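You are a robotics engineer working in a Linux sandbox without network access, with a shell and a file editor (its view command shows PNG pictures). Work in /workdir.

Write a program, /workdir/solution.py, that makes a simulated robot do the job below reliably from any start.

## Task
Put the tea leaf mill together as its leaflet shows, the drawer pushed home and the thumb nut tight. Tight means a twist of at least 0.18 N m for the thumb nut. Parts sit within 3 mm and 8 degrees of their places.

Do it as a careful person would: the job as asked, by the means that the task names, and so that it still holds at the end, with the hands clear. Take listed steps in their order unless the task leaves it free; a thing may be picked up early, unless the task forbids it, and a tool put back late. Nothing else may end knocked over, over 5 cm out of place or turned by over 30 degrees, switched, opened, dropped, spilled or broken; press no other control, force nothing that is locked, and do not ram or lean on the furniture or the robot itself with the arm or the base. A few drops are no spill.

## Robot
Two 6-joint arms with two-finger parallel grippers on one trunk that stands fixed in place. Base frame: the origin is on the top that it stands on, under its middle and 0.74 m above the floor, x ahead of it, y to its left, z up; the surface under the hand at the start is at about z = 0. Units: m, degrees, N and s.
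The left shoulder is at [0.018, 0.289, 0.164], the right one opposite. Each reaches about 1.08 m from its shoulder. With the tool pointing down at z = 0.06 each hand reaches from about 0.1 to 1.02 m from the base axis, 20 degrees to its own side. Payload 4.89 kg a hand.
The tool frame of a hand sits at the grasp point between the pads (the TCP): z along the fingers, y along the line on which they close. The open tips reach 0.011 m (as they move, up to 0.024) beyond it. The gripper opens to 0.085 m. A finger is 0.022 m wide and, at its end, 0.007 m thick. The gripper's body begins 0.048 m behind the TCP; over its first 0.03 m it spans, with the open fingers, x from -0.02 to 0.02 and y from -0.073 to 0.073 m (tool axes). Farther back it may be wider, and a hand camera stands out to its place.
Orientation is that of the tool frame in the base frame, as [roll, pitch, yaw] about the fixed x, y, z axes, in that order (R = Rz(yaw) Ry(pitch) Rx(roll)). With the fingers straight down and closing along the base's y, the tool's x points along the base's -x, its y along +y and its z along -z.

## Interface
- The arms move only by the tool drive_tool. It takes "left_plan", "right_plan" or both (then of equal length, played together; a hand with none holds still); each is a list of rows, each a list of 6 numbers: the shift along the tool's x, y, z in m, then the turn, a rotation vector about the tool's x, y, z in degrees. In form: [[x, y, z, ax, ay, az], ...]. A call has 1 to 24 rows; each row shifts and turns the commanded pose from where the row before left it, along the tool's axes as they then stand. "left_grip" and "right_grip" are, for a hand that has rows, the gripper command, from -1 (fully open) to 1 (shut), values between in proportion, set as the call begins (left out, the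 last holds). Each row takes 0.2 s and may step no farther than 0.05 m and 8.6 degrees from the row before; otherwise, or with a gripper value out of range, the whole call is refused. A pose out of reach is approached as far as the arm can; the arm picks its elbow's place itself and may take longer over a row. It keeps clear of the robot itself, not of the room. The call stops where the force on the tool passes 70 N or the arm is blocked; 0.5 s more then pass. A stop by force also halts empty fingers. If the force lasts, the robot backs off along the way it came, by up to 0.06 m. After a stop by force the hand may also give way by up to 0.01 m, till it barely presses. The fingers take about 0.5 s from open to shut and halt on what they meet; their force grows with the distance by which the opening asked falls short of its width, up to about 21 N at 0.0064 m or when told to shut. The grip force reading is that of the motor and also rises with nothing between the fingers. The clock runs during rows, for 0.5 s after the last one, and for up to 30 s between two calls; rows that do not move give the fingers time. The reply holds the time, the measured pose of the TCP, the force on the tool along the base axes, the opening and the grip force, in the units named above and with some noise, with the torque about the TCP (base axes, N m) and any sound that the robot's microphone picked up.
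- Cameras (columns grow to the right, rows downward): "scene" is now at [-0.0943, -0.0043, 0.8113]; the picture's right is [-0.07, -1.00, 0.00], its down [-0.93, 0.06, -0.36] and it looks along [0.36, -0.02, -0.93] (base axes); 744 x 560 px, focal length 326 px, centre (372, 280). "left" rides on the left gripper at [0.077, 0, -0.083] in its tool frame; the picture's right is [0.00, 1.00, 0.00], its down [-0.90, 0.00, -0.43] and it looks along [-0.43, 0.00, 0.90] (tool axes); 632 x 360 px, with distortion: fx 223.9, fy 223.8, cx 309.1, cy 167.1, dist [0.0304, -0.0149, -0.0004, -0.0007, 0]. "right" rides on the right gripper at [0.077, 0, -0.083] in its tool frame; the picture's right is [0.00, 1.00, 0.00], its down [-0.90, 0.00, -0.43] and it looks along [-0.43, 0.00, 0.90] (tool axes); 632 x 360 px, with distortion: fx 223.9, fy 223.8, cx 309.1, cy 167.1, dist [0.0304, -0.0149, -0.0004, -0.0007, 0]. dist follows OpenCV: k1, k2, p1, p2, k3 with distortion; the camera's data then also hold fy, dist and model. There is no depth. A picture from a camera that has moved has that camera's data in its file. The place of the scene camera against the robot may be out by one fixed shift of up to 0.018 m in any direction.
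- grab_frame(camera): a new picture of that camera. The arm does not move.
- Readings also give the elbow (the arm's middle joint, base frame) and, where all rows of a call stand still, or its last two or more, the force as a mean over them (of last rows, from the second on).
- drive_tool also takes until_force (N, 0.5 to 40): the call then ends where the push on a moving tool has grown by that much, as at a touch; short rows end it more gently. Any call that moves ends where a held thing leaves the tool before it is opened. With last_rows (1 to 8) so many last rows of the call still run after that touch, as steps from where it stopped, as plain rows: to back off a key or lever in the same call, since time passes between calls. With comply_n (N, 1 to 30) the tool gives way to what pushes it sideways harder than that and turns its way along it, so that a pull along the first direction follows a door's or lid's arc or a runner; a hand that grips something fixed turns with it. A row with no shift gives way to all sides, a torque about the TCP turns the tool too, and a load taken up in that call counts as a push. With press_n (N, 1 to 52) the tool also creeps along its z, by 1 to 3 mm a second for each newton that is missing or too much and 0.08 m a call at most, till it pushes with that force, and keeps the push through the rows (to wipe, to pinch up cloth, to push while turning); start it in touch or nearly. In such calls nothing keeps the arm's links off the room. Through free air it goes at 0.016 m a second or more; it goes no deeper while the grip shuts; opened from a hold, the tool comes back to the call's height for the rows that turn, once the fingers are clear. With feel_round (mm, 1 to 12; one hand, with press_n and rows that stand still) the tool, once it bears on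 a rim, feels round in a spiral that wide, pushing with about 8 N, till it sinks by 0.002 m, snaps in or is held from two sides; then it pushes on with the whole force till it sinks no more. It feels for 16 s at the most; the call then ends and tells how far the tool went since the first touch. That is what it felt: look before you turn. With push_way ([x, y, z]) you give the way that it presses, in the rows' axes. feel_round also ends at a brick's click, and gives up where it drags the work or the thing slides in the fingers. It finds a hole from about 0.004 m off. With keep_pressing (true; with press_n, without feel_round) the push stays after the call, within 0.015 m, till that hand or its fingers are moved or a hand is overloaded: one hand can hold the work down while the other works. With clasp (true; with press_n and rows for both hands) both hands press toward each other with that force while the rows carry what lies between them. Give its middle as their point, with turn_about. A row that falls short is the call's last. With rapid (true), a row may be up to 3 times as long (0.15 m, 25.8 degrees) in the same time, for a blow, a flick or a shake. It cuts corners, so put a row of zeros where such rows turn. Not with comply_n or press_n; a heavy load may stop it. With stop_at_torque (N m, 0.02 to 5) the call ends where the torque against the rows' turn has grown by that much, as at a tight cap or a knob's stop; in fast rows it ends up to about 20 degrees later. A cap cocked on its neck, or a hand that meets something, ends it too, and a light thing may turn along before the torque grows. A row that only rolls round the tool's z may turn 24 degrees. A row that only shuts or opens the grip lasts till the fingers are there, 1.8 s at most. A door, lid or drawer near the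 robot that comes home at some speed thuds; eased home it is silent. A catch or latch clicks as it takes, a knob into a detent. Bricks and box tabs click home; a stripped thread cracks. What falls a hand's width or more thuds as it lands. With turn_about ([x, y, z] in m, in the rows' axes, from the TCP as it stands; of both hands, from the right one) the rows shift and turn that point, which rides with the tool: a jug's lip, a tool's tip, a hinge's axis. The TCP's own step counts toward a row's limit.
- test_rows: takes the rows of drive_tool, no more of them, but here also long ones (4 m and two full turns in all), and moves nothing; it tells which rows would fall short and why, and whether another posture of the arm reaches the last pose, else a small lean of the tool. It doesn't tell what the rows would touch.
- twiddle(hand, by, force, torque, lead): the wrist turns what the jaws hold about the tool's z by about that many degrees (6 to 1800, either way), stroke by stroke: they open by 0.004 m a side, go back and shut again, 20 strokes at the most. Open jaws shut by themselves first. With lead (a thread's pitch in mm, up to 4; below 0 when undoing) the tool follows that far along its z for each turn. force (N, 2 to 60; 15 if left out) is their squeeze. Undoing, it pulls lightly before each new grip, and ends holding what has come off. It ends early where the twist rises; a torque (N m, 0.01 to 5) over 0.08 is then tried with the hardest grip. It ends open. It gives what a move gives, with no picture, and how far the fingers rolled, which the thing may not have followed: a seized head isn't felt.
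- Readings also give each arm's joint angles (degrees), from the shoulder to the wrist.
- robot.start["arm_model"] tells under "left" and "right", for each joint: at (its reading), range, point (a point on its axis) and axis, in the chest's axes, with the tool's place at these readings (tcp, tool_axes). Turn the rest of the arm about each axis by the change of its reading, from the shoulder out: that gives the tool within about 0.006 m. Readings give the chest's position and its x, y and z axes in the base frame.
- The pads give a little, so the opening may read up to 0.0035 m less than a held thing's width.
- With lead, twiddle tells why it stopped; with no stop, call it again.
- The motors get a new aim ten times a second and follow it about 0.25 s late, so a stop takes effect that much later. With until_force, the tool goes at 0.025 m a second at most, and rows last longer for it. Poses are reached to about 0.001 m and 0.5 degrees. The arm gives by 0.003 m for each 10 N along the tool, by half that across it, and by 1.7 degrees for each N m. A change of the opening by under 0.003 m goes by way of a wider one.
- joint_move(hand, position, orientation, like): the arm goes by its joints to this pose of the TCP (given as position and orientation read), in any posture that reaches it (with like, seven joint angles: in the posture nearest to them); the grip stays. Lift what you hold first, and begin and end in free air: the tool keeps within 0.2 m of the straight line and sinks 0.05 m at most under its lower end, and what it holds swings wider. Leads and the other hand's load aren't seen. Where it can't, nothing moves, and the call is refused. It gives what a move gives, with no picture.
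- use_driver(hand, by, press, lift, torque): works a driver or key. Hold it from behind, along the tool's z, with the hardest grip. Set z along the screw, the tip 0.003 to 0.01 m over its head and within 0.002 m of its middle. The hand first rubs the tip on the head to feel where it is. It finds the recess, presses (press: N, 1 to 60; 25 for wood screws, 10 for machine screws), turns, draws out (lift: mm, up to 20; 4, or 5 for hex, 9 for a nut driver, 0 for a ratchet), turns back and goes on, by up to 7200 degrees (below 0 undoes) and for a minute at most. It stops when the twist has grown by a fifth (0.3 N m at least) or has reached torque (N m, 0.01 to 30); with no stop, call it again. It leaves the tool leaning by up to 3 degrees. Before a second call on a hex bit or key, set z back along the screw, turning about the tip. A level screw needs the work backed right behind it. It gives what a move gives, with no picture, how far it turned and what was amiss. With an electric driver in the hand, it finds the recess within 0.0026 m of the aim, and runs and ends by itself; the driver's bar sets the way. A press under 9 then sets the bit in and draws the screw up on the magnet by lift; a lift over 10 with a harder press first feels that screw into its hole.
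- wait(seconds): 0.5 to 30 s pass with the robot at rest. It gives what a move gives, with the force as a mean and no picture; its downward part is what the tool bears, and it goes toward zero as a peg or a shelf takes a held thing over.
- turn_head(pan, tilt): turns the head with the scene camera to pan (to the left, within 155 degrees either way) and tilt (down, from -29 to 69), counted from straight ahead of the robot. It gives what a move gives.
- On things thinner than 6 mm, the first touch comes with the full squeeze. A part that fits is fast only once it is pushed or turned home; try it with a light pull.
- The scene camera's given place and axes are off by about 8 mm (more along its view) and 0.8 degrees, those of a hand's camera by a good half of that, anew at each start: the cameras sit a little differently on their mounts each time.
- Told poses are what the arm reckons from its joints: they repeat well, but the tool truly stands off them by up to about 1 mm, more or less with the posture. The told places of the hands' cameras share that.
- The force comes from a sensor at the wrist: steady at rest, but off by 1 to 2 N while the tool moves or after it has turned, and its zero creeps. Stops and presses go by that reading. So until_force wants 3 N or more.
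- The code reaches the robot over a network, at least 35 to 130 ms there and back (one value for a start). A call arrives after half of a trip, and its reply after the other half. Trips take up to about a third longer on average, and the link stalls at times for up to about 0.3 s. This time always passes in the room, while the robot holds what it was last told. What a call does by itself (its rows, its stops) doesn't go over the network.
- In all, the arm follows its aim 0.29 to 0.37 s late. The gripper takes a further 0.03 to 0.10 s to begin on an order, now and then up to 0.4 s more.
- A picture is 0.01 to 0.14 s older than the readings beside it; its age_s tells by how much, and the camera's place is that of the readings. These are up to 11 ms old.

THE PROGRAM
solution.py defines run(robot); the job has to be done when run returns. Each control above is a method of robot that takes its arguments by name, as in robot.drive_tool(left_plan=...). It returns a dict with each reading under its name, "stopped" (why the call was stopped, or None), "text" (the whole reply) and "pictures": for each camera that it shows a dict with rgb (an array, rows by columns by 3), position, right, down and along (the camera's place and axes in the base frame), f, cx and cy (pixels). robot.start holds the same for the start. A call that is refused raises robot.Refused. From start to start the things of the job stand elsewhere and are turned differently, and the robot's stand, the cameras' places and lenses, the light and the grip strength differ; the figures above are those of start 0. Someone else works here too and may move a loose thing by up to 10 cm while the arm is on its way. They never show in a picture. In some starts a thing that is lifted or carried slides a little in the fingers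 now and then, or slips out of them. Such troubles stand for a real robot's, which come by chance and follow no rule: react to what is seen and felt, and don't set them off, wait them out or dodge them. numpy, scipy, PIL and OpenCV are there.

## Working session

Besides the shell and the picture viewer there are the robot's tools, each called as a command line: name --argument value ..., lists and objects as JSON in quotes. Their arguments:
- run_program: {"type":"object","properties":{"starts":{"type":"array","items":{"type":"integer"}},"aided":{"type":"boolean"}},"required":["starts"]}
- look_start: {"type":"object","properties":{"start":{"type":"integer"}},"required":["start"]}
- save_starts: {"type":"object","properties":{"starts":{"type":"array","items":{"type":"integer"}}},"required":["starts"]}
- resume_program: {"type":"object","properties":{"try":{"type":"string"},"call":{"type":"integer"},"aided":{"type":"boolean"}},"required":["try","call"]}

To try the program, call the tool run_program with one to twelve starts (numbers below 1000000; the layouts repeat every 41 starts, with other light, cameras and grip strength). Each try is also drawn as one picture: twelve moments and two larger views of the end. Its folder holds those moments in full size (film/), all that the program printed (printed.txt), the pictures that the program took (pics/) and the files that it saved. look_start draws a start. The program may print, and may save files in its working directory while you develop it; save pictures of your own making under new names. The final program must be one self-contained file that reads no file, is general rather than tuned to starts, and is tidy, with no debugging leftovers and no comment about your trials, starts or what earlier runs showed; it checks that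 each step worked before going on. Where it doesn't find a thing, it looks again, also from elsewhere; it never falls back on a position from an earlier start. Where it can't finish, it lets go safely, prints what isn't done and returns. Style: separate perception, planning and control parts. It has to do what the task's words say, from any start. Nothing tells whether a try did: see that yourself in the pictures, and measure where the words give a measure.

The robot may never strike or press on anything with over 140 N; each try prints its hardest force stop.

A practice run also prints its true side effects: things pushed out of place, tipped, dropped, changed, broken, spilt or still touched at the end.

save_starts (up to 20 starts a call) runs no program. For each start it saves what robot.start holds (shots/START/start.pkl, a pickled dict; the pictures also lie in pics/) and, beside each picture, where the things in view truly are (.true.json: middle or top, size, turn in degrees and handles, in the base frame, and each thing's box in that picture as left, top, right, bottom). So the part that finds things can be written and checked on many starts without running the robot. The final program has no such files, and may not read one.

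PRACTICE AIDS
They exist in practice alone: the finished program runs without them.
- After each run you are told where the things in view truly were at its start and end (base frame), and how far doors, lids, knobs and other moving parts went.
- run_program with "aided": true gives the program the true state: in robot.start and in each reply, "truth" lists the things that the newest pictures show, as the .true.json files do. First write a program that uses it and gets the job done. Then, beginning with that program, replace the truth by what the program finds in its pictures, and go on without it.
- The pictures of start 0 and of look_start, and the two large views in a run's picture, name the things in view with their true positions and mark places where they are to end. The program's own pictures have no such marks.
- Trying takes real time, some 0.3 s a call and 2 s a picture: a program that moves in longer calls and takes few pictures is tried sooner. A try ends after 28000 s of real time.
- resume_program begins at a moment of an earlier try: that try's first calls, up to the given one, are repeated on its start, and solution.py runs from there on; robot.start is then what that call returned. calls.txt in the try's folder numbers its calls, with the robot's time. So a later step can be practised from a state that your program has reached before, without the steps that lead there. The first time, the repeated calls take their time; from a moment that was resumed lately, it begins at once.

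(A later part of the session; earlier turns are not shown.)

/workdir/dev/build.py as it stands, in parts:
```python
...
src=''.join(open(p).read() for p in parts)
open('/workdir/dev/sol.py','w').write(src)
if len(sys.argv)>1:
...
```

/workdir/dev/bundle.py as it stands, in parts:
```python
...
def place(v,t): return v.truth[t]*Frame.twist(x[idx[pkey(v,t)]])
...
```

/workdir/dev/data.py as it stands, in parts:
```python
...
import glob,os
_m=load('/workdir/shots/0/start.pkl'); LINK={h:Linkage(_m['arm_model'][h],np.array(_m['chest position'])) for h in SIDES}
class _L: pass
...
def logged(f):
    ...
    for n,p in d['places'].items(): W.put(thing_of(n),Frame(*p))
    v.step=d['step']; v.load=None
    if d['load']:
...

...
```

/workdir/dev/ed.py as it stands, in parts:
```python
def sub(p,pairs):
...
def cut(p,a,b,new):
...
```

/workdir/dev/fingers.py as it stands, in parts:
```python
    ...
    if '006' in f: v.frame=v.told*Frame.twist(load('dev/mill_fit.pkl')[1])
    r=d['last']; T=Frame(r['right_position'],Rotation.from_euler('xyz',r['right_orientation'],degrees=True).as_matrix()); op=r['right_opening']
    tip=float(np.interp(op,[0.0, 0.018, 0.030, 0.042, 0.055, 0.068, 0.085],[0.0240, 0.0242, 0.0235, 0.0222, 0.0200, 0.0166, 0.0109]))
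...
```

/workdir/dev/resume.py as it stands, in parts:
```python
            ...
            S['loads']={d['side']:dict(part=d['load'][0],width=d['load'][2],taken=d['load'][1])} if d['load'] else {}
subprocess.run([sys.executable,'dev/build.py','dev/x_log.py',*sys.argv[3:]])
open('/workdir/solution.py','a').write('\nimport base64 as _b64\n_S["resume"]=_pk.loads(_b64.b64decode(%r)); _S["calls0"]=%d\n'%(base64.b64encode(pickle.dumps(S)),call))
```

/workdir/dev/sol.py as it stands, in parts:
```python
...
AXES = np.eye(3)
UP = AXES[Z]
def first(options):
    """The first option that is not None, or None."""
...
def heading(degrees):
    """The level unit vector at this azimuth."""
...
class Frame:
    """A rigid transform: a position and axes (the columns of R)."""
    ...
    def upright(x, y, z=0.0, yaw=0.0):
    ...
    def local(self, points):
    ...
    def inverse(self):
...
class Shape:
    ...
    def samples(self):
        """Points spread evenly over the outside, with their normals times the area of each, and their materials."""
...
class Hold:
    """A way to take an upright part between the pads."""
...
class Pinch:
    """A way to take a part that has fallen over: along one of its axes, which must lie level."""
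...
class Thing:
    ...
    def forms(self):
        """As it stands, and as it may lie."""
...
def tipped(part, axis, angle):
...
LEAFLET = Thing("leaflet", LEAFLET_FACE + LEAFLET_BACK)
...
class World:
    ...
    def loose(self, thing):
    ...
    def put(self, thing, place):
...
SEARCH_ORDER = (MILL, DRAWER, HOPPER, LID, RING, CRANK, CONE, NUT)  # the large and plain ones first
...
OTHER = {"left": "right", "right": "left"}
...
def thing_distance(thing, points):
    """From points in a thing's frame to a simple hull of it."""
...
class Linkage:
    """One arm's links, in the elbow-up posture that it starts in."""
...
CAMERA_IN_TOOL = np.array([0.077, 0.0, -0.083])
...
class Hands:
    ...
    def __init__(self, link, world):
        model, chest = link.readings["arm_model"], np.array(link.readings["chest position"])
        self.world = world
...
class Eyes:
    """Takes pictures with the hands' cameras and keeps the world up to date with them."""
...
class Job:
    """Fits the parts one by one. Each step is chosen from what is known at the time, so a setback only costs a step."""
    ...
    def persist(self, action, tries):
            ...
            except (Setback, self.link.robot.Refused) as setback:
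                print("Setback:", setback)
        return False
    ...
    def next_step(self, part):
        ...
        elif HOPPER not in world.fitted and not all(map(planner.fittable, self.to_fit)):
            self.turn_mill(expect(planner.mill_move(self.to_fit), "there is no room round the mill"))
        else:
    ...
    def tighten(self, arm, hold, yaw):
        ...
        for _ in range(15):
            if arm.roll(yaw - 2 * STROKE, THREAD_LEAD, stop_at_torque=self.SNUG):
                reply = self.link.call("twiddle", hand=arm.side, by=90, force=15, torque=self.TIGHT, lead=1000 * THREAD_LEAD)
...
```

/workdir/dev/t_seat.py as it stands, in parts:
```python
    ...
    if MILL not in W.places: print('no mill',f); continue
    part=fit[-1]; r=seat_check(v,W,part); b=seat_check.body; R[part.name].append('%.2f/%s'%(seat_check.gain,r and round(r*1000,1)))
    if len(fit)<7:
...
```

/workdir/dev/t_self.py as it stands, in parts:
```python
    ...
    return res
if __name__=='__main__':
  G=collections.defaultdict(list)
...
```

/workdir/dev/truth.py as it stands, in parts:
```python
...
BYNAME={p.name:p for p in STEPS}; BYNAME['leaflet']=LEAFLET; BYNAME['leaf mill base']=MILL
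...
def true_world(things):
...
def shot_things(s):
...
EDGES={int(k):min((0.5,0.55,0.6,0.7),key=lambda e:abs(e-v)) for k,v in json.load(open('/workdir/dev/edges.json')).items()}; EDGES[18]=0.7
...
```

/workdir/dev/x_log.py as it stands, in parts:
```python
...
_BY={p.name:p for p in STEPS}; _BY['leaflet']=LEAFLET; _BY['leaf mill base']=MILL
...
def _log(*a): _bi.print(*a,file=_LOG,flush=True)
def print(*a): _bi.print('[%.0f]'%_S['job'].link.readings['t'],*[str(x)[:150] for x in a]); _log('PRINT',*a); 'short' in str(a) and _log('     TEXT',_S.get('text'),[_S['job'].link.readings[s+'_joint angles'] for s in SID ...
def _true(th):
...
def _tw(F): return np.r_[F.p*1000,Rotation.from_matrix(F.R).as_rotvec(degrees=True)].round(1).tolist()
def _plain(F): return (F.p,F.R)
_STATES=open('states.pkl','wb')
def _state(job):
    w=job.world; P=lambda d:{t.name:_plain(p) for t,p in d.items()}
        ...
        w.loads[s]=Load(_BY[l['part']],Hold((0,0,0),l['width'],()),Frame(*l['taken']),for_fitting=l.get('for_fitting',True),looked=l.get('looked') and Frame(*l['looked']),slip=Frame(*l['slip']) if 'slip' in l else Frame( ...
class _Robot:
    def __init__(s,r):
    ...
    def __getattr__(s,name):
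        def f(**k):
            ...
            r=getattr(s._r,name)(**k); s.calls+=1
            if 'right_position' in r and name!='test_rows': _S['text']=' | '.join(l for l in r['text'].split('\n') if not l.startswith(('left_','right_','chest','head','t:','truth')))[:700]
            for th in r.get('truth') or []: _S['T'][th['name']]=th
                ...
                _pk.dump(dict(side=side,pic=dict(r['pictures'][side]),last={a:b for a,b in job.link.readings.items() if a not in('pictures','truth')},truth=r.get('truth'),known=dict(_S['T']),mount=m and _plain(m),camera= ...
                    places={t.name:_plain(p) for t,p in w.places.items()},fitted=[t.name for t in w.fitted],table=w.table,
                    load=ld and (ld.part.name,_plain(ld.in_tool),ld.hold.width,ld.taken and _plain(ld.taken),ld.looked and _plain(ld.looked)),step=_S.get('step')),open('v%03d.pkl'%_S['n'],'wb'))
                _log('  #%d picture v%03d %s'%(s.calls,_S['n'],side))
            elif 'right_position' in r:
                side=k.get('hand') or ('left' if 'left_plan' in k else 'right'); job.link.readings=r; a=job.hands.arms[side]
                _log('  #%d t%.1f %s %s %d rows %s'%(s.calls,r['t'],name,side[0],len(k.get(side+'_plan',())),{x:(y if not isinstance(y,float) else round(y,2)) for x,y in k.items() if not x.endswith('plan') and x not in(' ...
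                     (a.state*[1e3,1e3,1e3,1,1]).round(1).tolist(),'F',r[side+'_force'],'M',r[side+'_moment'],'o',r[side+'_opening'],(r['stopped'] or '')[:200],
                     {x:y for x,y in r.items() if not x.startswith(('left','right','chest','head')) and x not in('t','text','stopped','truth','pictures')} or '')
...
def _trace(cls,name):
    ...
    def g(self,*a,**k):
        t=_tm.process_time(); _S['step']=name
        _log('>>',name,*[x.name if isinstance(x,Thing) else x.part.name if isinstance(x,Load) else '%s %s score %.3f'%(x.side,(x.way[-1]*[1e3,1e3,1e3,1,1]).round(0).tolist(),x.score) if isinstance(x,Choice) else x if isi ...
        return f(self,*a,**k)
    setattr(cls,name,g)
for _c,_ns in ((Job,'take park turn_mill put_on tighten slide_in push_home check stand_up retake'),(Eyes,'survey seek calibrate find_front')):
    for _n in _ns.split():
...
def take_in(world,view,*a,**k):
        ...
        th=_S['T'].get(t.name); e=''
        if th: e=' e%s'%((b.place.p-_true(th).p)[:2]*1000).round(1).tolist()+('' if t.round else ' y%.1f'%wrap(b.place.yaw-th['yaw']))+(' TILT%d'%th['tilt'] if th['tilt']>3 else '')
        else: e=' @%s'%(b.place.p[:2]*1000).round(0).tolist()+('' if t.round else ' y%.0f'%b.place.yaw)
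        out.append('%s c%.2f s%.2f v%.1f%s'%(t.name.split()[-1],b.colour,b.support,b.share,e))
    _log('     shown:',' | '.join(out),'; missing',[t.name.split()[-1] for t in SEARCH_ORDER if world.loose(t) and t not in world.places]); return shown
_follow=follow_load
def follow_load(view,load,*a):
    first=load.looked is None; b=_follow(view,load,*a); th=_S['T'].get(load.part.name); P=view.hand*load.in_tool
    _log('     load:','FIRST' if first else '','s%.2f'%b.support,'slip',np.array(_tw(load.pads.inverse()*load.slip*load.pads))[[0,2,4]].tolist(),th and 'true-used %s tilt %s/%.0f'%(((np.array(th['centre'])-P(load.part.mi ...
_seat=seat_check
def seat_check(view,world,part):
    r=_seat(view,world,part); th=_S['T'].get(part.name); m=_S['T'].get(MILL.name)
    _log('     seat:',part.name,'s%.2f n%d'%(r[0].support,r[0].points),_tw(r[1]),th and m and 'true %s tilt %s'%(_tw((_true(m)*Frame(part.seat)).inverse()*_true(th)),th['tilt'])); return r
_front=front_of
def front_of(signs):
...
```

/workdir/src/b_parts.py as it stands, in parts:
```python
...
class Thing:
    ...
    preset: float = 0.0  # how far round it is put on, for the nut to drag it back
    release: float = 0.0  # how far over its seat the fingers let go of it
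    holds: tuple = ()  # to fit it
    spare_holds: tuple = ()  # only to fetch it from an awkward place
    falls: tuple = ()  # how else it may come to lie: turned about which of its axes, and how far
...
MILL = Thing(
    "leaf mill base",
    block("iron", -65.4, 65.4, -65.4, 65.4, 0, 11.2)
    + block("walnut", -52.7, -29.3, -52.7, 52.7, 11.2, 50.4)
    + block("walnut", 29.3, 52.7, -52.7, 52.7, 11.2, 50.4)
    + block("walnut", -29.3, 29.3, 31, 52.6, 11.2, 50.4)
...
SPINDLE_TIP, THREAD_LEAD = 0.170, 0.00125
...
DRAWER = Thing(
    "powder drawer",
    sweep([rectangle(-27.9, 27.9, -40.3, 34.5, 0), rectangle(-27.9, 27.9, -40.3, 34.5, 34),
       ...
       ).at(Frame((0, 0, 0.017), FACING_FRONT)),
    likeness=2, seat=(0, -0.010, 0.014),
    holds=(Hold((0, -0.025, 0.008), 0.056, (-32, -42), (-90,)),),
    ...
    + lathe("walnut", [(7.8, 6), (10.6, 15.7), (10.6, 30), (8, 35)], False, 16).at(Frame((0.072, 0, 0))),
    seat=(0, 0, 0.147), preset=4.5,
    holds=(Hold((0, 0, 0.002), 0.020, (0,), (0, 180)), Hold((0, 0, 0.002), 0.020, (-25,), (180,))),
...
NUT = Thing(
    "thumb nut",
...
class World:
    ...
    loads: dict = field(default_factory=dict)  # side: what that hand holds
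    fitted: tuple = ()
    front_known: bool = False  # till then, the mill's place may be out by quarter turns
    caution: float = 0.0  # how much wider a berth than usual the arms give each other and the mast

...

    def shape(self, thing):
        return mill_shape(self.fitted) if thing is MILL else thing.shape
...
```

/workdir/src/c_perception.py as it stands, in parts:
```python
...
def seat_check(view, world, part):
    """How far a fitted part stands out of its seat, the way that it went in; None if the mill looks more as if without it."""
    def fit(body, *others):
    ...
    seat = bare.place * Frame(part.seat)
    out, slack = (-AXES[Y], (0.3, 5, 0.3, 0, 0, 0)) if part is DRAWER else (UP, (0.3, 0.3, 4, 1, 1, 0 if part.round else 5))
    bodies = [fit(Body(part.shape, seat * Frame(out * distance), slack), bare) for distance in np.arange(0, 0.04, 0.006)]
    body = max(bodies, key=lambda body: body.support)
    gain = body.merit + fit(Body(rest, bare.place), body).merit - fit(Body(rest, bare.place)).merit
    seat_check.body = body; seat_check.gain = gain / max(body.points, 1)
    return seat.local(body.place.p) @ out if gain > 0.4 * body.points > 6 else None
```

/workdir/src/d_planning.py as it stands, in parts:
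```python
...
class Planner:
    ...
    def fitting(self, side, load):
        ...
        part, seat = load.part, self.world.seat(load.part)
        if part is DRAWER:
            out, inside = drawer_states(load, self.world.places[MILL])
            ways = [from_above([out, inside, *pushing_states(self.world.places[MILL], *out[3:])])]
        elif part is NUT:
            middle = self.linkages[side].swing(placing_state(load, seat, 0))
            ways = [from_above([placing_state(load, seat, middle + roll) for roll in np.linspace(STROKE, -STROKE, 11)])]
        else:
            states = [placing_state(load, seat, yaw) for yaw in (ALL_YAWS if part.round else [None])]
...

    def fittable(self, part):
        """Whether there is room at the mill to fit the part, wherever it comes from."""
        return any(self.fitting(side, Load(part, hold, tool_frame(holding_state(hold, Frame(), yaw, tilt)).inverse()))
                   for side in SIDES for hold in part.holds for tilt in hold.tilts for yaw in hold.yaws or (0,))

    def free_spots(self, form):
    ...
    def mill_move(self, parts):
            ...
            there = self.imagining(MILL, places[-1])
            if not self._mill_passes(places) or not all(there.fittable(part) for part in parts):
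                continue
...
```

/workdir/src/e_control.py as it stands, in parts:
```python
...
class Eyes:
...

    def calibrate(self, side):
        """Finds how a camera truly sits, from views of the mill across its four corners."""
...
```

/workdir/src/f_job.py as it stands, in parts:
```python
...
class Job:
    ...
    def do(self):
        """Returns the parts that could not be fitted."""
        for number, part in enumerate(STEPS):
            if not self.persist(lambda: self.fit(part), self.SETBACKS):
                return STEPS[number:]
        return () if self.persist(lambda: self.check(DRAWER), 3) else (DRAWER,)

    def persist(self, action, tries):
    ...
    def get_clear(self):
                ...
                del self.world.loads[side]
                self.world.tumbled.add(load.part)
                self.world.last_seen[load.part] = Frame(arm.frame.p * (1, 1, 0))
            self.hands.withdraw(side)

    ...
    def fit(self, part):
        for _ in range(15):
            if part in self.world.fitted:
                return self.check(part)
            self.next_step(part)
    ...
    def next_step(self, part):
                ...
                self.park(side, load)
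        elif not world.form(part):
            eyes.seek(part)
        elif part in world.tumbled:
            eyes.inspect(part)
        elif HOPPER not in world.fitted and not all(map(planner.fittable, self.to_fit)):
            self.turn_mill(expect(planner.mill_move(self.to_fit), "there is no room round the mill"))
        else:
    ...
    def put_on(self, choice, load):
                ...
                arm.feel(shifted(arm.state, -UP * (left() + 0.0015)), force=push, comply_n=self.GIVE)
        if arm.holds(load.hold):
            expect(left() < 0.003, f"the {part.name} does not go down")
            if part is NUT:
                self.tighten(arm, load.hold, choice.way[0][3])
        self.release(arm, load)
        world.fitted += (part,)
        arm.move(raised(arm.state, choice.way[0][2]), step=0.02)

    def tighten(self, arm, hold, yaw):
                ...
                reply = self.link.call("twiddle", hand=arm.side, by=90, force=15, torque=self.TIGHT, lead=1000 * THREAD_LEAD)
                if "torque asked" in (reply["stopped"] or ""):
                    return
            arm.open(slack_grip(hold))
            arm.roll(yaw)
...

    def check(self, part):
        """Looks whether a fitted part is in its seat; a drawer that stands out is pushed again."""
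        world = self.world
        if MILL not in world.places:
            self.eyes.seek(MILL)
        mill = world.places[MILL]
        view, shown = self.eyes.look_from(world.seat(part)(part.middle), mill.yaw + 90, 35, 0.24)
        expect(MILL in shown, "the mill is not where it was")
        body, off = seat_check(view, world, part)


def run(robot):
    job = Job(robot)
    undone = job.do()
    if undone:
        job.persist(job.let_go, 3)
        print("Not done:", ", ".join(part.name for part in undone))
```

```bash
cd /workdir && cat dev/ed.py && cat > /tmp/p1.py <<'EOF'
import sys; sys.path.insert(0,'/workdir/dev')
from ed import *
sub('src/b_parts.py',[
('''    release: float = 0.0  # how far over its seat the fingers let go of it
''','''    release: float = 0.0  # how far over its seat the fingers let go of it
    leeway: float = 0.004  # how far out of its seat it may seem to stand when it is home
'''),
('likeness=2, seat=(0, -0.010, 0.014),','likeness=2, seat=(0, -0.010, 0.014), leeway=0.0025,'),
('seat=(0, 0, 0.147), preset=4.5,','seat=(0, 0, 0.147), preset=4.5, leeway=0.006,'),
('''    fitted: tuple = ()
''','''    fitted: tuple = ()
    nut_tight: bool = False
'''),
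('''    def shape(self, thing):''','''    def unfit(self, part):
        self.fitted = tuple(other for other in self.fitted if other is not part)

    def lose(self, part, point):
        """Notes that a part has fallen from about this point."""
        self.unfit(part)
        self.tumbled.add(part)
        self.last_seen[part] = Frame(point * (1, 1, 0))

    def lost_at_mill(self, part):
        return part in self.tumbled and part in self.last_seen and np.linalg.norm(self.last_seen[part].p - self.places[MILL].p) < 0.13

    def shape(self, thing):'''),
])
sub('src/c_perception.py',[
('None if the mill looks more as if without it."""','infinite if the mill looks as if without it."""'),
('''    out, slack = (-AXES[Y], (0.3, 5, 0.3, 0, 0, 0)) if part is DRAWER else (UP, (0.3, 0.3, 4, 1, 1, 0 if part.round else 5))
    bodies = [fit(Body(part.shape, seat * Frame(out * distance), slack), bare) for distance in np.arange(0, 0.04, 0.006)]
    body = max(bodies, key=lambda body: body.support)
''','''    if part is DRAWER:
        out, farthest, slack = -AXES[Y], 0.065, (0.3, 5, 0.3, 0, 0, 0)
    else:
        out, farthest, slack = UP, SPINDLE_TIP - part.seat[2], (0.3, 0.3, 4, 1, 1, 0 if part.round else 5)
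    body = max((fit(Body(part.shape, seat * Frame(out * distance), slack), bare)
                for distance in np.arange(0, farthest + 0.003, 0.006)), key=lambda body: body.support)
'''),
('''    return seat.local(body.place.p) @ out if gain > 0.4 * body.points > 6 else None''',
 '''    return seat.local(body.place.p) @ out if gain > 0.25 * body.points > 4 else np.inf'''),
])
sub('src/d_planning.py',[
('''    def fittable(self, part):
        """Whether there is room at the mill to fit the part, wherever it comes from."""
        return any(self.fitting(side, Load(part, hold, tool_frame(holding_state(hold, Frame(), yaw, tilt)).inverse()))
                   for side in SIDES for hold in part.holds for tilt in hold.tilts for yaw in hold.yaws or (0,))
''','''    def at_seat(self, part):
        """A grasp of the part in its seat; None if there is no room at the mill to fit it, wherever it comes from."""
        loads = [Load(part, hold, tool_frame(holding_state(hold, Frame(), yaw, tilt)).inverse())
                 for hold in part.holds for tilt in hold.tilts for yaw in hold.yaws or (0,)]
        return first(Grasp(choice, load) for side in SIDES for load in loads for choice in [self.fitting(side, load)] if choice)
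'''),
('not all(there.fittable(part) for part in parts)','not all(map(there.at_seat, parts))'),
])
sub('src/e_control.py',[
('''    def calibrate(self, side):''','''    def seating(self, part):
        """How far a part stands out of its seat (infinite if it is not there); in doubt, by most of three views."""
        world, outs = self.world, []
        for turn in (90, 135, 45, 180, 0):
            view, shown = self.look_from(world.seat(part)(part.middle), world.places[MILL].yaw + turn, 35, 0.24)
            outs += [seat_check(view, world, part)] if MILL in shown else []
            if outs and (np.median(outs) < part.leeway or len(outs) == 3):
                return np.median(outs)
        world.forget(MILL)
        raise Setback("the mill is not to be seen")

    def calibrate(self, side):'''),
])
sub('src/f_job.py',[
('''        for number, part in enumerate(STEPS):
            if not self.persist(lambda: self.fit(part), self.SETBACKS):
                return STEPS[number:]
        return () if self.persist(lambda: self.check(DRAWER), 3) else (DRAWER,)
''','''        for number, part in enumerate((*STEPS, DRAWER)):  # at the end, the drawer must still be home
            if not self.persist(lambda: self.fit(part), self.SETBACKS):
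                return STEPS[number:] or (part,)
        return ()
'''),
('''                self.world.tumbled.add(load.part)
                self.world.last_seen[load.part] = Frame(arm.frame.p * (1, 1, 0))
''','''                self.world.lose(load.part, arm.frame.p)
'''),
('''            if part in self.world.fitted:
                return self.check(part)''','''            if part in self.world.fitted and MILL in self.world.places:
                return self.check(part)'''),
('''        elif not world.form(part):
            eyes.seek(part)
''','''        elif not world.form(part):
            if world.lost_at_mill(part) and np.isfinite(eyes.seating(part)):
                world.fitted += (part,)
            else:
                eyes.seek(part)
'''),
('not all(map(planner.fittable, self.to_fit))','not all(map(planner.at_seat, self.to_fit))'),
('''        if arm.holds(load.hold):
            expect(left() < 0.003, f"the {part.name} does not go down")
            if part is NUT:
                self.tighten(arm, load.hold, choice.way[0][3])
        self.release(arm, load)
        world.fitted += (part,)
        arm.move(raised(arm.state, choice.way[0][2]), step=0.02)
''','''        expect(arm.holds(load.hold), f"the {part.name} has slipped out of the fingers")
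        expect(left() < 0.003, f"the {part.name} does not go down")
        world.fitted += (part,)
        try:
            if part is NUT:
                self.tighten(arm, load.hold, choice.way[0][3])
        finally:
            self.release(arm, load)
        arm.move(raised(arm.state, choice.way[0][2]), step=0.02)
'''),
('''                if "torque asked" in (reply["stopped"] or ""):
                    return
''','''                self.world.nut_tight = "torque asked" in (reply["stopped"] or "")
                if self.world.nut_tight:
                    return
'''),
])
cut('src/f_job.py','    def check(self, part):','def run(robot):','''    def check(self, part):
        """Looks whether a fitted part is in its seat, and sets about mending it if not."""
        world, out = self.world, self.eyes.seating(part)
        if out < part.leeway and (part is not NUT or world.nut_tight):
            return
        if np.isinf(out):
            world.lose(part, world.seat(part).p)
        elif part is DRAWER:
            choice = expect(self.planner.pushing(), "the drawer's knob cannot be reached")
            self.push_home(self.hands.reach(choice), *choice.way[0][3:])
        else:
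            self.take_again(expect(self.planner.at_seat(part), f"the {part.name} cannot be reached"), out)
        raise Setback(f"the {part.name} was not home")

    def take_again(self, grasp, out):
        """Takes hold of a part that stands so far out of its seat: the nut to tighten it, another to put it on anew."""
        world, load, yaw = self.world, grasp.load, grasp.choice.way[0][3]
        part, arm = load.part, self.hands.reach(grasp.choice)
        arm.open(gape(load.hold))
        self.eyes.see(arm.side, MILL, may_hide=True)
        grip = shifted(placing_state(load, world.seat(part), yaw), UP * (out if part is NUT else max(out, part.release)))
        expect(not arm.feel(grip), f"the fingers met something over the {part.name}")
        arm.shut()
        try:
            expect(arm.grips(load.hold), f"the fingers missed the {part.name}")
            if part is NUT:
                self.tighten(arm, load.hold, yaw)
            else:
                world.unfit(part)
                world.loads[arm.side] = load
        finally:
            if arm.side not in world.loads:
                arm.open(gape(load.hold))


''')
EOF
python3 /tmp/p1.py && python3 dev/build.py && cat dev/t_seat.py | sed 's/b=seat_check.body; //g; s/r and round(r\*1000,1)/round(r*1000,1)/g' > /tmp/ts.py && cp /tmp/ts.py dev/t_seat.py && grep -n "seat_check\." src/c_perception.py; ls runs | tail -30
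```

```text
def sub(p,pairs):
    s=open(p).read()
    for a,b in pairs:
        assert s.count(a)==1,(p,a,s.count(a))
        s=s.replace(a,b)
    open(p,'w').write(s)
def cut(p,a,b,new):
    s=open(p).read(); i=s.index(a); j=s.index(b,i) if b else len(s); open(p,'w').write(s[:i]+new+s[j:])
529:    seat_check.body = body; seat_check.gain = gain / max(body.points, 1)
018_start26
018_start8
019_start13
019_start26
019_start38
019_start8
020_start26
021_start26
022_start0
022_start13
022_start26
023_start8
024_start8
025_start8
026_start8
027_start8
028_start8
029_start8
030_start1
030_start10
030_start11
030_start12
030_start14
030_start2
030_start3
030_start4
030_start5
030_start6
030_start7
030_start9
```

```bash
cd /workdir && grep -n "def check\|def take_again\|def seating\|def at_seat\|def lose" src/*.py && export OMP_NUM_THREADS=1 && (cd /workdir && PYTHONPATH=dev timeout 550 python3 dev/t_seat.py runs/030_start1 runs/030_start10 runs/030_start11 runs/030_start14 > /tmp/a.txt 2>&1 & PYTHONPATH=dev timeout 550 python3 dev/t_seat.py runs/030_start3 runs/030_start4 runs/030_start5 runs/030_start7 runs/030_start9 > /tmp/b.txt 2>&1; wait); cat /tmp/a.txt /tmp/b.txt
```

```text
src/b_parts.py:298:    def lose(self, part, point):
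src/d_planning.py:590:    def at_seat(self, part):
src/e_control.py:144:    def check_way(self, side, states, touching):
src/e_control.py:241:    def seating(self, part):
src/f_job.py:275:    def check(self, part):
src/f_job.py:289:    def take_again(self, grasp, out):
Traceback (most recent call last):
  File "/workdir/dev/t_seat.py", line 1, in <module>
    from data import *
  File "/workdir/dev/data.py", line 1, in <module>
    from truth import *
  File "/workdir/dev/truth.py", line 1, in <module>
    from sol import *
  File "/workdir/dev/sol.py", line 5, in <module>
    import cv2
ModuleNotFoundError: No module named 'cv2'
Traceback (most recent call last):
  File "/workdir/dev/t_seat.py", line 1, in <module>
    from data import *
  File "/workdir/dev/data.py", line 1, in <module>
    from truth import *
  File "/workdir/dev/truth.py", line 1, in <module>
    from sol import *
  File "/workdir/dev/sol.py", line 5, in <module>
    import cv2
ModuleNotFoundError: No module named 'cv2'
```

```bash
cd /workdir && echo "PP=$PYTHONPATH"; export OMP_NUM_THREADS=1 && (timeout 550 python3 dev/t_seat.py runs/030_start1 runs/030_start10 runs/030_start11 runs/030_start14 > /tmp/a.txt 2>&1 & timeout 550 python3 dev/t_seat.py runs/030_start3 runs/030_start4 runs/030_start5 runs/030_start7 runs/030_start9 > /tmp/b.txt 2>&1; wait); cat /tmp/a.txt /tmp/b.txt
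```

```text
powder drawer 0.74/0.7 0.74/0.1 0.71/0.7 0.90/-0.6
no burr cone -0.29/inf -0.43/inf -0.76/inf -0.26/inf
burr cone 0.78/-0.4 0.81/0.3 0.83/-0.1 0.78/0.9
no burr ring -0.18/inf -0.19/inf -0.02/inf -0.11/inf
burr ring 1.00/-0.9 0.79/0.8 0.93/-1.1 0.78/-0.0
no copper hopper -1.39/inf -1.09/inf -1.07/inf -1.26/inf
copper hopper 1.00/-0.6 0.66/0.1 0.94/-0.8 0.73/0.9
no hopper lid -0.46/inf -0.69/inf -0.41/inf -0.65/inf
hopper lid 1.35/-0.3 1.26/-0.0 1.22/-0.2 1.01/0.1
no mill crank -0.74/inf -0.66/inf -0.51/inf -0.70/inf
mill crank 0.71/2.6 0.43/2.5 0.67/2.1 0.75/2.6
no thumb nut -0.70/inf -0.62/inf -0.82/inf -0.97/inf
thumb nut 1.25/1.8 1.22/1.6 1.08/1.9 1.39/1.4 1.26/2.1 1.21/1.7 1.09/1.9 1.15/1.4
powder drawer 0.64/0.0 0.55/0.3 0.71/0.8 0.72/0.8 0.76/0.7
no burr cone -0.50/inf -0.20/inf -0.73/inf -0.15/inf -0.47/inf
burr cone 0.88/0.8 0.93/1.4 0.75/-0.0 0.62/0.6 0.95/0.4
no burr ring -0.36/inf -0.07/inf -0.04/inf -0.07/inf -0.22/inf
burr ring 0.73/0.3 0.76/-1.3 0.90/-0.0 0.74/-0.2 0.68/0.5
no copper hopper -1.16/inf -0.80/inf -1.16/inf -1.08/inf -1.18/inf
copper hopper 0.84/1.4 0.53/2.3 1.08/-0.5 0.84/1.7 1.00/-0.3
no hopper lid -0.37/inf -0.18/inf -0.68/inf -0.46/inf -0.70/inf
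hopper lid 0.95/0.5 1.24/-0.1 1.34/0.4 1.09/-0.1 1.30/0.2
no mill crank -0.68/inf -0.71/inf -0.77/inf -0.62/inf -0.74/inf
mill crank 0.50/2.2 0.55/3.9 0.70/2.7 0.78/2.7 0.73/2.8
no thumb nut -0.57/inf -0.49/inf -0.62/inf -0.66/inf -0.71/inf
thumb nut 1.02/1.4 1.19/1.1 1.19/2.0 1.23/1.4 1.06/1.6 0.84/1.6 1.41/1.5 1.10/1.3 1.08/1.0 1.27/1.3
```

```bash
cd /workdir && sed -i '/seat_check.body = body/d' src/c_perception.py && cat > /tmp/p2.py <<'EOF'
import sys; sys.path.insert(0,'/workdir/dev')
from ed import *
cut('dev/x_log.py','def _state(job):','class _Robot:','''def _key(t): return t.name if t is t.part else (t.name,t.axis,t.angle)
def _thing(k): return _BY[k] if isinstance(k,str) else tipped(_BY[k[0]],*k[1:])
def _nm(t): return t.name.split()[-1]+('' if t is t.part else '(%s%d)'%('XYZ'[t.axis],t.angle))
def _state(job):
    w=job.world; P=lambda d:{_key(t):_plain(p) for t,p in d.items()}
    return dict(places=P(w.places),last_seen=P(w.last_seen),fitted=[t.name for t in w.fitted],table=w.table,wall=w.wall,front_known=w.front_known,known=dict(_S['T']),
        mounts={s:m and _plain(m) for s,m in job.eyes.mounts.items()},tumbled=[t.name for t in w.tumbled],nut_tight=w.nut_tight,
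        loads={s:dict(part=_key(l.form),width=l.hold.width,point=l.hold.point,axis=getattr(l.hold,'axis',None),taken=_plain(l.taken),looked=l.looked and _plain(l.looked),slip=_plain(l.slip),for_fitting=l.for_fitting) for s,l in w.loads.items()})
def _restore(job,R):
    w=job.world; w.table,w.wall,w.front_known=R['table'],R['wall'],R['front_known']; w.fitted=tuple(_BY[n] for n in R['fitted'])
    w.places.update({_thing(n):Frame(*p) for n,p in R['places'].items()}); w.last_seen.update({_BY[n]:Frame(*p) for n,p in R['last_seen'].items()})
    w.tumbled={_BY[n] for n in R.get('tumbled',())}; w.nut_tight=R.get('nut_tight',False)
    for s in SIDES: job.eyes.cameras[s]=Frame(*R['cameras'][s]); job.eyes.mounts[s]=R['mounts'][s] and Frame(*R['mounts'][s])
    for s,l in R['loads'].items():
        t=_thing(l['part']); pt=l.get('point') or t.part.holds[0].point
        w.loads[s]=Load(t,Hold(pt,l['width'],()) if l.get('axis') is None else Pinch(l['axis'],pt,l['width']),Frame(*l['taken']),for_fitting=l.get('for_fitting',True),looked=l.get('looked') and Frame(*l['looked']),slip=Frame(*l['slip']) if 'slip' in l else Frame())
''')
sub('dev/x_log.py',[
("places={t.name:_plain(p) for t,p in w.places.items()},fitted","tumbled=[t.name for t in w.tumbled],last_seen={t.name:_plain(p) for t,p in w.last_seen.items()},places={_key(t):_plain(p) for t,p in w.places.items()},fitted"),
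("load=ld and (ld.part.name,","load=ld and (_key(ld.form),"),
("x.part.name if isinstance(x,Load)","_nm(x.form) if isinstance(x,Load)"),
("check stand_up retake'),(Eyes,'survey seek calibrate find_front')","check take_again'),(Eyes,'survey seek calibrate find_front inspect seating')"),
("""        if th: e=' e%s'%((b.place.p-_true(th).p)[:2]*1000)""","""        f=world.form(t) or t
        if th and (th['tilt']>3 or f is not t): e=' e%s TRUE tilt %d yaw %d z%.0f'%(((b.place(f.middle)-th['centre'])*1000).round(1).tolist(),th['tilt'],th['yaw'],1000*th['centre'][2])+' y%.0f'%b.place.yaw
        elif th: e=' e%s'%((b.place.p-_true(th).p)[:2]*1000)"""),
("%(t.name.split()[-1],b.colour","%(_nm(f),b.colour"),
("if world.loose(t) and t not in world.places]","if world.loose(t) and not world.form(t)]"),
("P(load.part.middle)","P(load.form.middle)"),
("'s%.2f n%d'%(r[0].support,r[0].points),_tw(r[1]),","'out %.1f'%(1000*r),"),
("_front=front_of","""_att=attitude
def attitude(world,part,views):
    r=_att(world,part,views); th=_S['T'].get(part.name)
    _log('     ATTITUDE',r and (_nm(r[0]),_tw(r[1])),th and 'true %s tilt %s yaw %s'%(th['centre'],th['tilt'],th['yaw'])); return r
_front=front_of"""),
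])
sub('dev/data.py',[
("    v.step=d['step']; v.load=None","    W.tumbled={BYNAME[n] for n in d.get('tumbled',())}\n    for n,p in d.get('last_seen',{}).items(): W.last_seen.setdefault(BYNAME[n],Frame(*p))\n    v.step=d['step']; v.load=None"),
])
EOF
python3 /tmp/p2.py
cat > dev/mock.py <<'EOF'
"""Kinematic mock: runs Job with perfect perception, to test the planning. mock.py seed[f] starts (f: a part falls over)"""
import sol
from truth import *
import sys,time,traceback
class Refused(Exception): pass
def nm(t): return t.name.split()[-1]+('' if t is t.part else '(%s%d)'%('XYZ'[t.axis],t.angle))
class Robot:
    Refused=Refused
    def __init__(s,n,seed):
        d=load(f'/workdir/shots/{n}/start.pkl'); s.r=d; s.start=s.r; s.T=true_world(shot_things(n)).places; s.wall=EDGES[n]+0.02; s.t=0; s.calls=0
        s.rng=np.random.default_rng(seed*100+n); s.seed=seed; s.held=None; s.ev=[]; s.F={t:t for t in (*SEARCH_ORDER,LEAFLET)}; s.cpu=0; s.last=time.process_time()
        for t in SEARCH_ORDER:
            if t not in s.T: s.T[t]=Frame.upright(0.4,-0.4); s.ev.append('made-up '+t.name)
    def shove(s,t,form=None):
        for _ in range(200):
            P=s.T[t]; Q=Frame.upright(*(P.p+heading(s.rng.uniform(0,360))*(s.rng.uniform(0,.08) if form else s.rng.uniform(.05,.1)))[:2],0,P.yaw+s.rng.uniform(-15,15)*(12 if form else 1)); pts=Q((form or s.F[t]).shape.vertices)
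            if min(thing_distance(s.F[o],p.local(pts)).min() for o,p in s.T.items() if o is not t)>0.02 and pts[:,0].min()>0.06 and pts[:,1].max()<s.wall-.06 and min(np.linalg.norm((pts-(0.018,y,0))[:,:2],axis=1).min() for y in(-.289,.289))>.1:
                s.T[t]=Q; s.F[t]=form or s.F[t]; s.ev.append(('FALL ' if form else 'shove ')+nm(s.F[t])); return
    def frame(s,h): return Frame(s.r[h+'_position'],Rotation.from_euler('xyz',s.r[h+'_orientation'],degrees=True).as_matrix())
    def drive_tool(s,**k):
        s.cpu=max(s.cpu,time.process_time()-s.last)
        h='left' if 'left_plan' in k else 'right'; F=s.frame(h); s.calls+=1
        for row in k[h+'_plan']:
            assert np.linalg.norm(row[:3])<=.05 and np.linalg.norm(row[3:])<=(24 if not any(row[:5]) else 8.6),row
            F=F*Frame(row[:3],Rotation.from_rotvec(row[3:],degrees=True).as_matrix())
        s.t+=.7+.2*len(k[h+'_plan']); s.r=dict(s.r); s.r[h+'_position']=F.p; s.r[h+'_orientation']=Rotation.from_matrix(F.R).as_euler('xyz',degrees=True); s.r['stopped']='torque' if 'stop_at_torque' in k else None
        if s.held and s.held[0]==h:
            t=s.held[1]
            if t is s.faller and F.p[2]>0.1:
                s.faller=None; s.held=None; s.r[h+'_opening']=0.0; s.r['stopped']='left the tool'; s.shove(t,t.forms[1+s.rng.integers(len(t.falls))])
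            else: s.T[t]=F*s.held[2]
        if h+'_grip' in k:
            g=k[h+'_grip']; s.r[h+'_opening']=float(np.interp(-g,[-1,-.6,-.3,0,.3,.6,1],[0.0,0.0177,0.0297,0.0423,0.0552,0.0683,0.085]))
            if g==1 and s.want: f,w=s.want; t=f.part; s.want=None; s.held=(h,t,F.inverse()*s.T[t]*s.F[t].inner*f.inner.inverse()); s.F[t]=f; s.r[h+'_opening']=w
            elif g<1 and s.held:
                t=s.held[1]; s.held=None
                if s.T[t].lean>2: s.ev.append('LEAN %.0f'%s.T[t].lean)
                s.T[t]=Frame.upright(*s.T[t].p[:2],0,s.T[t].yaw); s.F[t]=s.F[t].settled
        s.last=time.process_time()
        return s.r
    def test_rows(s,**k): return {'text':''}
    def twiddle(s,**k): return {**s.r,'stopped':'torque asked'}
class V:
    def __init__(s,frame): s.frame=frame
    def table_bounds(s): return np.array([[-.09,-.55],[.73,R.wall-.02]])
def _view(self,side): return V(self.hands.arms[side].frame*Frame(CAMERA_IN_TOOL,np.array([[0,1,0],[-.9,0,-.43],[-.43,0,.9]]).T))
def _take_in(world,view,held=()):
    shown={}
    def inview(t,P): q=view.frame.local(P(t.shape.samples[0])); return np.mean((q[:,2]>0)&(abs(q[:,0]/q[:,2])<1.3)&(abs(q[:,1]/q[:,2]-.06)<.8))>.3
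    for t in filter(world.loose,SEARCH_ORDER):
        f=R.F[t]
        if inview(f,R.T[t]): world.put(f,R.T[t]); shown[t]=Body(f.shape,R.T[t])
        elif world.form(t) and inview(world.form(t),world.places[world.form(t)]): world.forget(t)
    return shown
sol.Eyes.view=_view; sol.take_in=_take_in; sol.follow_load=lambda v,l,o:None; sol.calibrate=lambda w,v:Frame(); sol.slot_signs=lambda v,m:0; sol.front_of=lambda s:0
sol.find_leaflet=lambda v:R.T[LEAFLET]; sol.seat_check=lambda v,w,p:0.0 if p in w.fitted else np.inf; sol.attitude=lambda w,p,v:(R.F[p],R.T[p]) if v else None
sol.print=lambda *a:R.ev.append('!'+' '.join(map(str,a)).replace('Setback: ',''))
def wrapm(cls,name,f):
    g=getattr(cls,name)
    def h(self,*a,**k): f(self,*a,**k); return g(self,*a,**k)
    setattr(cls,name,h)
def _take(self,c,l):
    R.want=(l.form,l.hold.width)
    if R.seed and l.part is R.when: R.when=None; R.shove(R.what)
    if c.side=='left' or not l.for_fitting or c.way[0][2]<.2 or c.rest[3]*LINKS[OTHER[c.side]].side<-10 and abs(c.rest-self.hands.arms[OTHER[c.side]].state).max()>.01: R.ev.append('%s:%s%s%s%s'%(nm(l.form),c.side[0],'' if l.for_fitting else ' relay t%d'%c.way[0][4],' low' if c.way[0][2]<.2 else '',' rest%d'%c.rest[3] if c.rest[3]*LINKS[OTHER[c.side]].side<-10 else ''))
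def _turn(self,c): R.want=(MILL,.01); R.ev.append('turn %s %d'%(c.side[0],c.way[-1][3]-c.way[0][3]))
wrapm(Job,'take',_take); wrapm(Job,'turn_mill',_turn)
wrapm(Eyes,'seek',lambda s,t:R.ev.append('seek '+t.name.split()[-1]))
_m=load('/workdir/shots/0/start.pkl'); LINKS={h:Linkage(_m['arm_model'][h],np.array(_m['chest position'])) for h in SIDES}
Job.SETBACKS=5
def one(n,seed,falls=False):
    global R
    R=Robot(n,seed); R.want=None; R.when=STEPS[R.rng.integers(7)] if R.rng.random()<.5 else DRAWER; R.what=MILL if R.rng.random()<.6 else R.when; t0=time.process_time()
    R.faller=STEPS[(n+seed)%7] if falls else None
    try: sol.run(R)
    except Exception: R.ev.append(traceback.format_exc()[-900:])
    print(n,'t%.0f c%d cpu%.0f/%.0f'%(R.t,R.calls,time.process_time()-t0,R.cpu),' | '.join(k if len(g)==1 else '%s x%d'%(k,len(g)) for k,g in((k,list(g)) for k,g in itertools.groupby(R.ev))),flush=True)
if __name__=='__main__':
    seed=int(sys.argv[1].rstrip('f'))
    for n in (range(sys.argv[2]=='odd',40,2) if sys.argv[2] in('odd','even') else map(int,sys.argv[2:])): one(n,seed,sys.argv[1][-1]=='f')
EOF
python3 dev/build.py && export OMP_NUM_THREADS=1 && (timeout 560 python3 dev/mock.py 1f even > /tmp/a.txt 2>&1 & timeout 560 python3 dev/mock.py 1f odd > /tmp/b.txt 2>&1; wait); cat /tmp/a.txt /tmp/b.txt | cut -c1-420
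```

```text
0 t642 c228 cpu27/16 shove base | drawer:r low rest-30 | turn r 25 | FALL cone(X180) | !left the tool | seek cone | cone(X80):r relay t35 | LEAN 82 | cone(X110):r relay t0 | cone(X20):r relay t35
2 t555 c201 cpu9/1 turn r 0 | drawer:r low rest-30 | shove hopper | !the copper hopper has moved | FALL hopper(X180) | !left the tool | seek hopper | hopper(X80):r relay t-65 | LEAN 70 | hopper:l relay t35
4 t292 c117 cpu9/1 shove drawer | !the powder drawer has moved | cone:r low rest-30 | crank:r relay t-32 | FALL crank(X90) | !left the tool | seek crank | !the mill crank cannot be reached x4 | !Not done: mill crank, thumb nut
6 t627 c230 cpu16/2 turn r 50 | shove base | drawer:r low rest-30 | FALL drawer(X-90) | !left the tool | seek drawer | turn r -25 | drawer(X-90):l relay t-32 low | drawer:r relay t35 | nut:r relay t-32
8 t430 c161 cpu7/1 shove drawer | !the powder drawer has moved | FALL ring(X90) | !left the tool | seek ring | ring:r relay t35
10 t583 c207 cpu10/1 turn r 25 | shove base | drawer:r relay t-32 | lid:r relay t-50 | FALL lid(X180) | !left the tool | seek lid | lid(X80):r relay t35 | LEAN 156 | lid:r relay t-55 | crank:l
12 t529 c201 cpu8/1 turn r 25 | shove crank | !the mill crank has moved | nut:r relay t-50 | FALL nut(X180) | !left the tool | seek nut | nut(X80):r relay t-65 | LEAN 133 | nut:r relay t-55
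14 t583 c206 cpu12/1 made-up copper hopper | turn r -25 | shove base | drawer:r relay t0 | FALL cone(X110) | !left the tool | seek cone | cone(X20):l relay t-47 low | nut:r relay t-32
16 t598 c216 cpu10/1 turn r 80 | drawer:r relay t-32 | shove hopper | !the copper hopper has moved | FALL hopper(X180) | !left the tool | seek hopper | hopper(X80):r relay t-65 | LEAN 153 | hopper:r relay t-55 | nut:r relay t-50
18 t537 c192 cpu14/2 made-up copper hopper | turn r 25 | shove drawer | drawer:r relay t0 low | !the powder drawer has moved | drawer:r relay t0 low | drawer:l | FALL crank(X90) | !left the tool | seek crank | crank:r relay t35
20 t490 c181 cpu12/1 shove base | drawer:l | FALL drawer(X-90) | !left the tool | seek drawer | turn r 50 | drawer:r relay t27 low rest-30
22 t228 c84 cpu7/1 turn r -50 | shove base | drawer:l low | FALL ring(X90) | !left the tool | seek ring | !the burr ring cannot be reached x4 | !Not done: burr ring, copper hopper, hopper lid, mill crank, thumb nut
24 t625 c227 cpu14/1 turn r -50 | shove drawer | drawer:r relay t0 | !the powder drawer has moved | drawer:r relay t0 | ring:r rest-30 | FALL lid(X180) | !left the tool | seek lid | lid(X80):r relay t35 | LEAN 15 | lid(X15):l relay t-32
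26 t612 c213 cpu11/2 shove base | drawer:r relay t0 | drawer:l | FALL nut(X180) | !left the tool | seek nut | nut(X80):r relay t35 | LEAN 83 | nut:r relay t35
28 t616 c221 cpu48/35 turn r -50 | shove base | turn r 25 | FALL cone(X180) | !left the tool | seek cone | cone(X80):r relay t-65 | LEAN 153 | cone(X20):r relay t-55 | nut:l low rest30
30 t502 c183 cpu10/1 FALL hopper(X90) | !left the tool | seek hopper | hopper(X90):r relay t0 | hopper:r relay t-47 | crank:l
32 t596 c217 cpu27/6 turn r -25 | drawer:l | shove cone | cone:r rest-30 | !the burr cone has moved | FALL crank(Y-162) | !left the tool | seek crank | crank(Y-162):l relay t-32 rest30 | crank(Y-62):r relay t35
34 t646 c235 cpu15/2 turn r 0 | shove base | drawer:r low | FALL drawer(X-180) | !left the tool | seek drawer | seek base | turn r -80 | drawer(X-80):r relay t35 low rest-30 | drawer:r relay t35 | crank:l low rest30 | nut:r relay t-32
36 t504 c183 cpu9/1 cone:r low rest-30 | FALL ring(X90) | !left the tool | seek ring | ring:r relay t27 | crank:r relay t0 | nut:r relay t-50
38 t451 c171 cpu7/1 turn r 80 | shove drawer | !the powder drawer has moved | FALL lid(X90) | !left the tool | seek lid | lid:r relay t-55
1 t517 c184 cpu10/1 shove base | drawer:l | seek base | FALL ring(X90) | !left the tool | seek ring | ring:r relay t-55 | crank:r relay t0 | nut:l low rest30
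3 t557 c198 cpu11/3 turn r 25 | shove base | drawer:r relay t0 low | !the mill has moved | turn r 25 | drawer:l | FALL lid(X90) | !left the tool | seek lid | lid:r relay t35
5 t551 c197 cpu8/1 shove drawer | drawer:r low | !the powder drawer has moved | drawer:r low rest-30 | FALL nut(X180) | !left the tool | seek nut | nut(X80):r relay t-65 | LEAN 150 | nut:r relay t-55
7 t709 c249 cpu57/42 made-up hopper lid | made-up thumb nut | turn r -50 | shove base | turn r -25 | FALL cone(X180) | !left the tool | seek cone | cone(X80):r relay t35 | LEAN 89 | cone(X110):r relay t-32 | cone(X20):r relay t35 | ring:r rest-30
9 t560 c203 cpu20/5 turn r -25 | shove drawer | drawer:l relay t-32 | !the powder drawer has moved | drawer:r low | FALL hopper(X90) | !left the tool | seek hopper | hopper:l relay t35 | nut:r relay t-50
11 t506 c178 cpu16/4 shove base | crank:l low | FALL crank(X90) | !left the tool | seek crank | !there is no clear way | crank(X90):r relay t-32 | crank:r relay t-55 | !the thumb nut cannot be reached x5 | !Not done: thumb nut
13 t488 c174 cpu9/1 turn r -50 | drawer:l | FALL drawer(X-90) | !left the tool | seek drawer | drawer:r relay t-55 | drawer:l | shove base
15 t542 c196 cpu52/10 turn r -25 | shove drawer | drawer:r relay t-32 | !the powder drawer has moved | drawer:r relay t0 | drawer:l | cone:r rest-30 | FALL ring(X90) | !left the tool | seek ring | ring:r relay t35 rest-30
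17 t537 c193 cpu10/1 shove base | !something is in the way | drawer:r relay t0 | FALL lid(X90) | !left the tool | seek lid | lid(X90):r relay t0 | lid:r relay t27
19 t597 c220 cpu11/2 turn r 50 | shove drawer | drawer:r relay t0 | !the powder drawer has moved | turn r 49 | lid:r relay t-50 | FALL nut(X180) | !left the tool | seek nut | nut(X80):r relay t-65 | LEAN 155 | nut:r relay t35
21 t629 c223 cpu45/28 made-up thumb nut | turn r -25 | shove base | drawer:r relay t0 | drawer:r low | !the leaf mill base has moved | turn r -50 | drawer:r relay t0 | drawer:l | FALL cone(X110) | !left the tool | seek cone | cone(X20):r relay t35
23 t531 c193 cpu10/1 shove base | drawer:l | !something is in the way | drawer:r relay t0 | drawer:l | cone:r low | FALL hopper(X90) | !left the tool | seek hopper | hopper:r relay t27 | crank:r relay t0
25 t451 c162 cpu9/2 turn r 25 | shove base | drawer:r relay t-20 | FALL crank(X90) | !left the tool | seek crank | crank:r relay t35 | !the thumb nut cannot be reached x5 | !Not done: thumb nut
27 t466 c167 cpu6/1 drawer:r relay t0 | FALL drawer(X-90) | !left the tool | seek drawer | drawer:r relay t27 | nut:r relay t-32
29 t531 c187 cpu10/1 made-up hopper lid | turn r 80 | shove cone | !the burr cone has moved | FALL ring(X90) | !left the tool | seek ring | ring:r relay t35 | nut:l
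31 t583 c204 cpu11/1 turn r -25 | shove drawer | !the powder drawer has moved | drawer:r low rest-30 | ring:l | FALL lid(X180) | !left the tool | seek lid | lid(X80):r relay t35 | LEAN 138 | lid:r relay t-55 | nut:l
33 t601 c222 cpu11/1 turn r -25 | shove base | nut:l low rest30 | FALL nut(X180) | !left the tool | seek nut | nut(X80):r relay t-65 | LEAN 128 | nut:r relay t35
35 t591 c203 cpu10/1 turn r 25 | shove base | FALL cone(X110) | !left the tool | seek cone | cone(X110):r relay t0 | cone(X20):r relay t35 | crank:l low
37 t604 c223 cpu26/16 turn r 25 | shove base | drawer:l relay t0 | turn r -25 | drawer:r low rest-30 | ring:l | FALL hopper(X180) | !left the tool | seek hopper | hopper(X80):r relay t-65 | LEAN 101 | hopper(X15):r relay t-32
39 t494 c182 cpu8/1 turn r 25 | drawer:l | FALL crank(X-90) | !left the tool | seek crank | crank:r relay t27 | nut:r relay t-32
```

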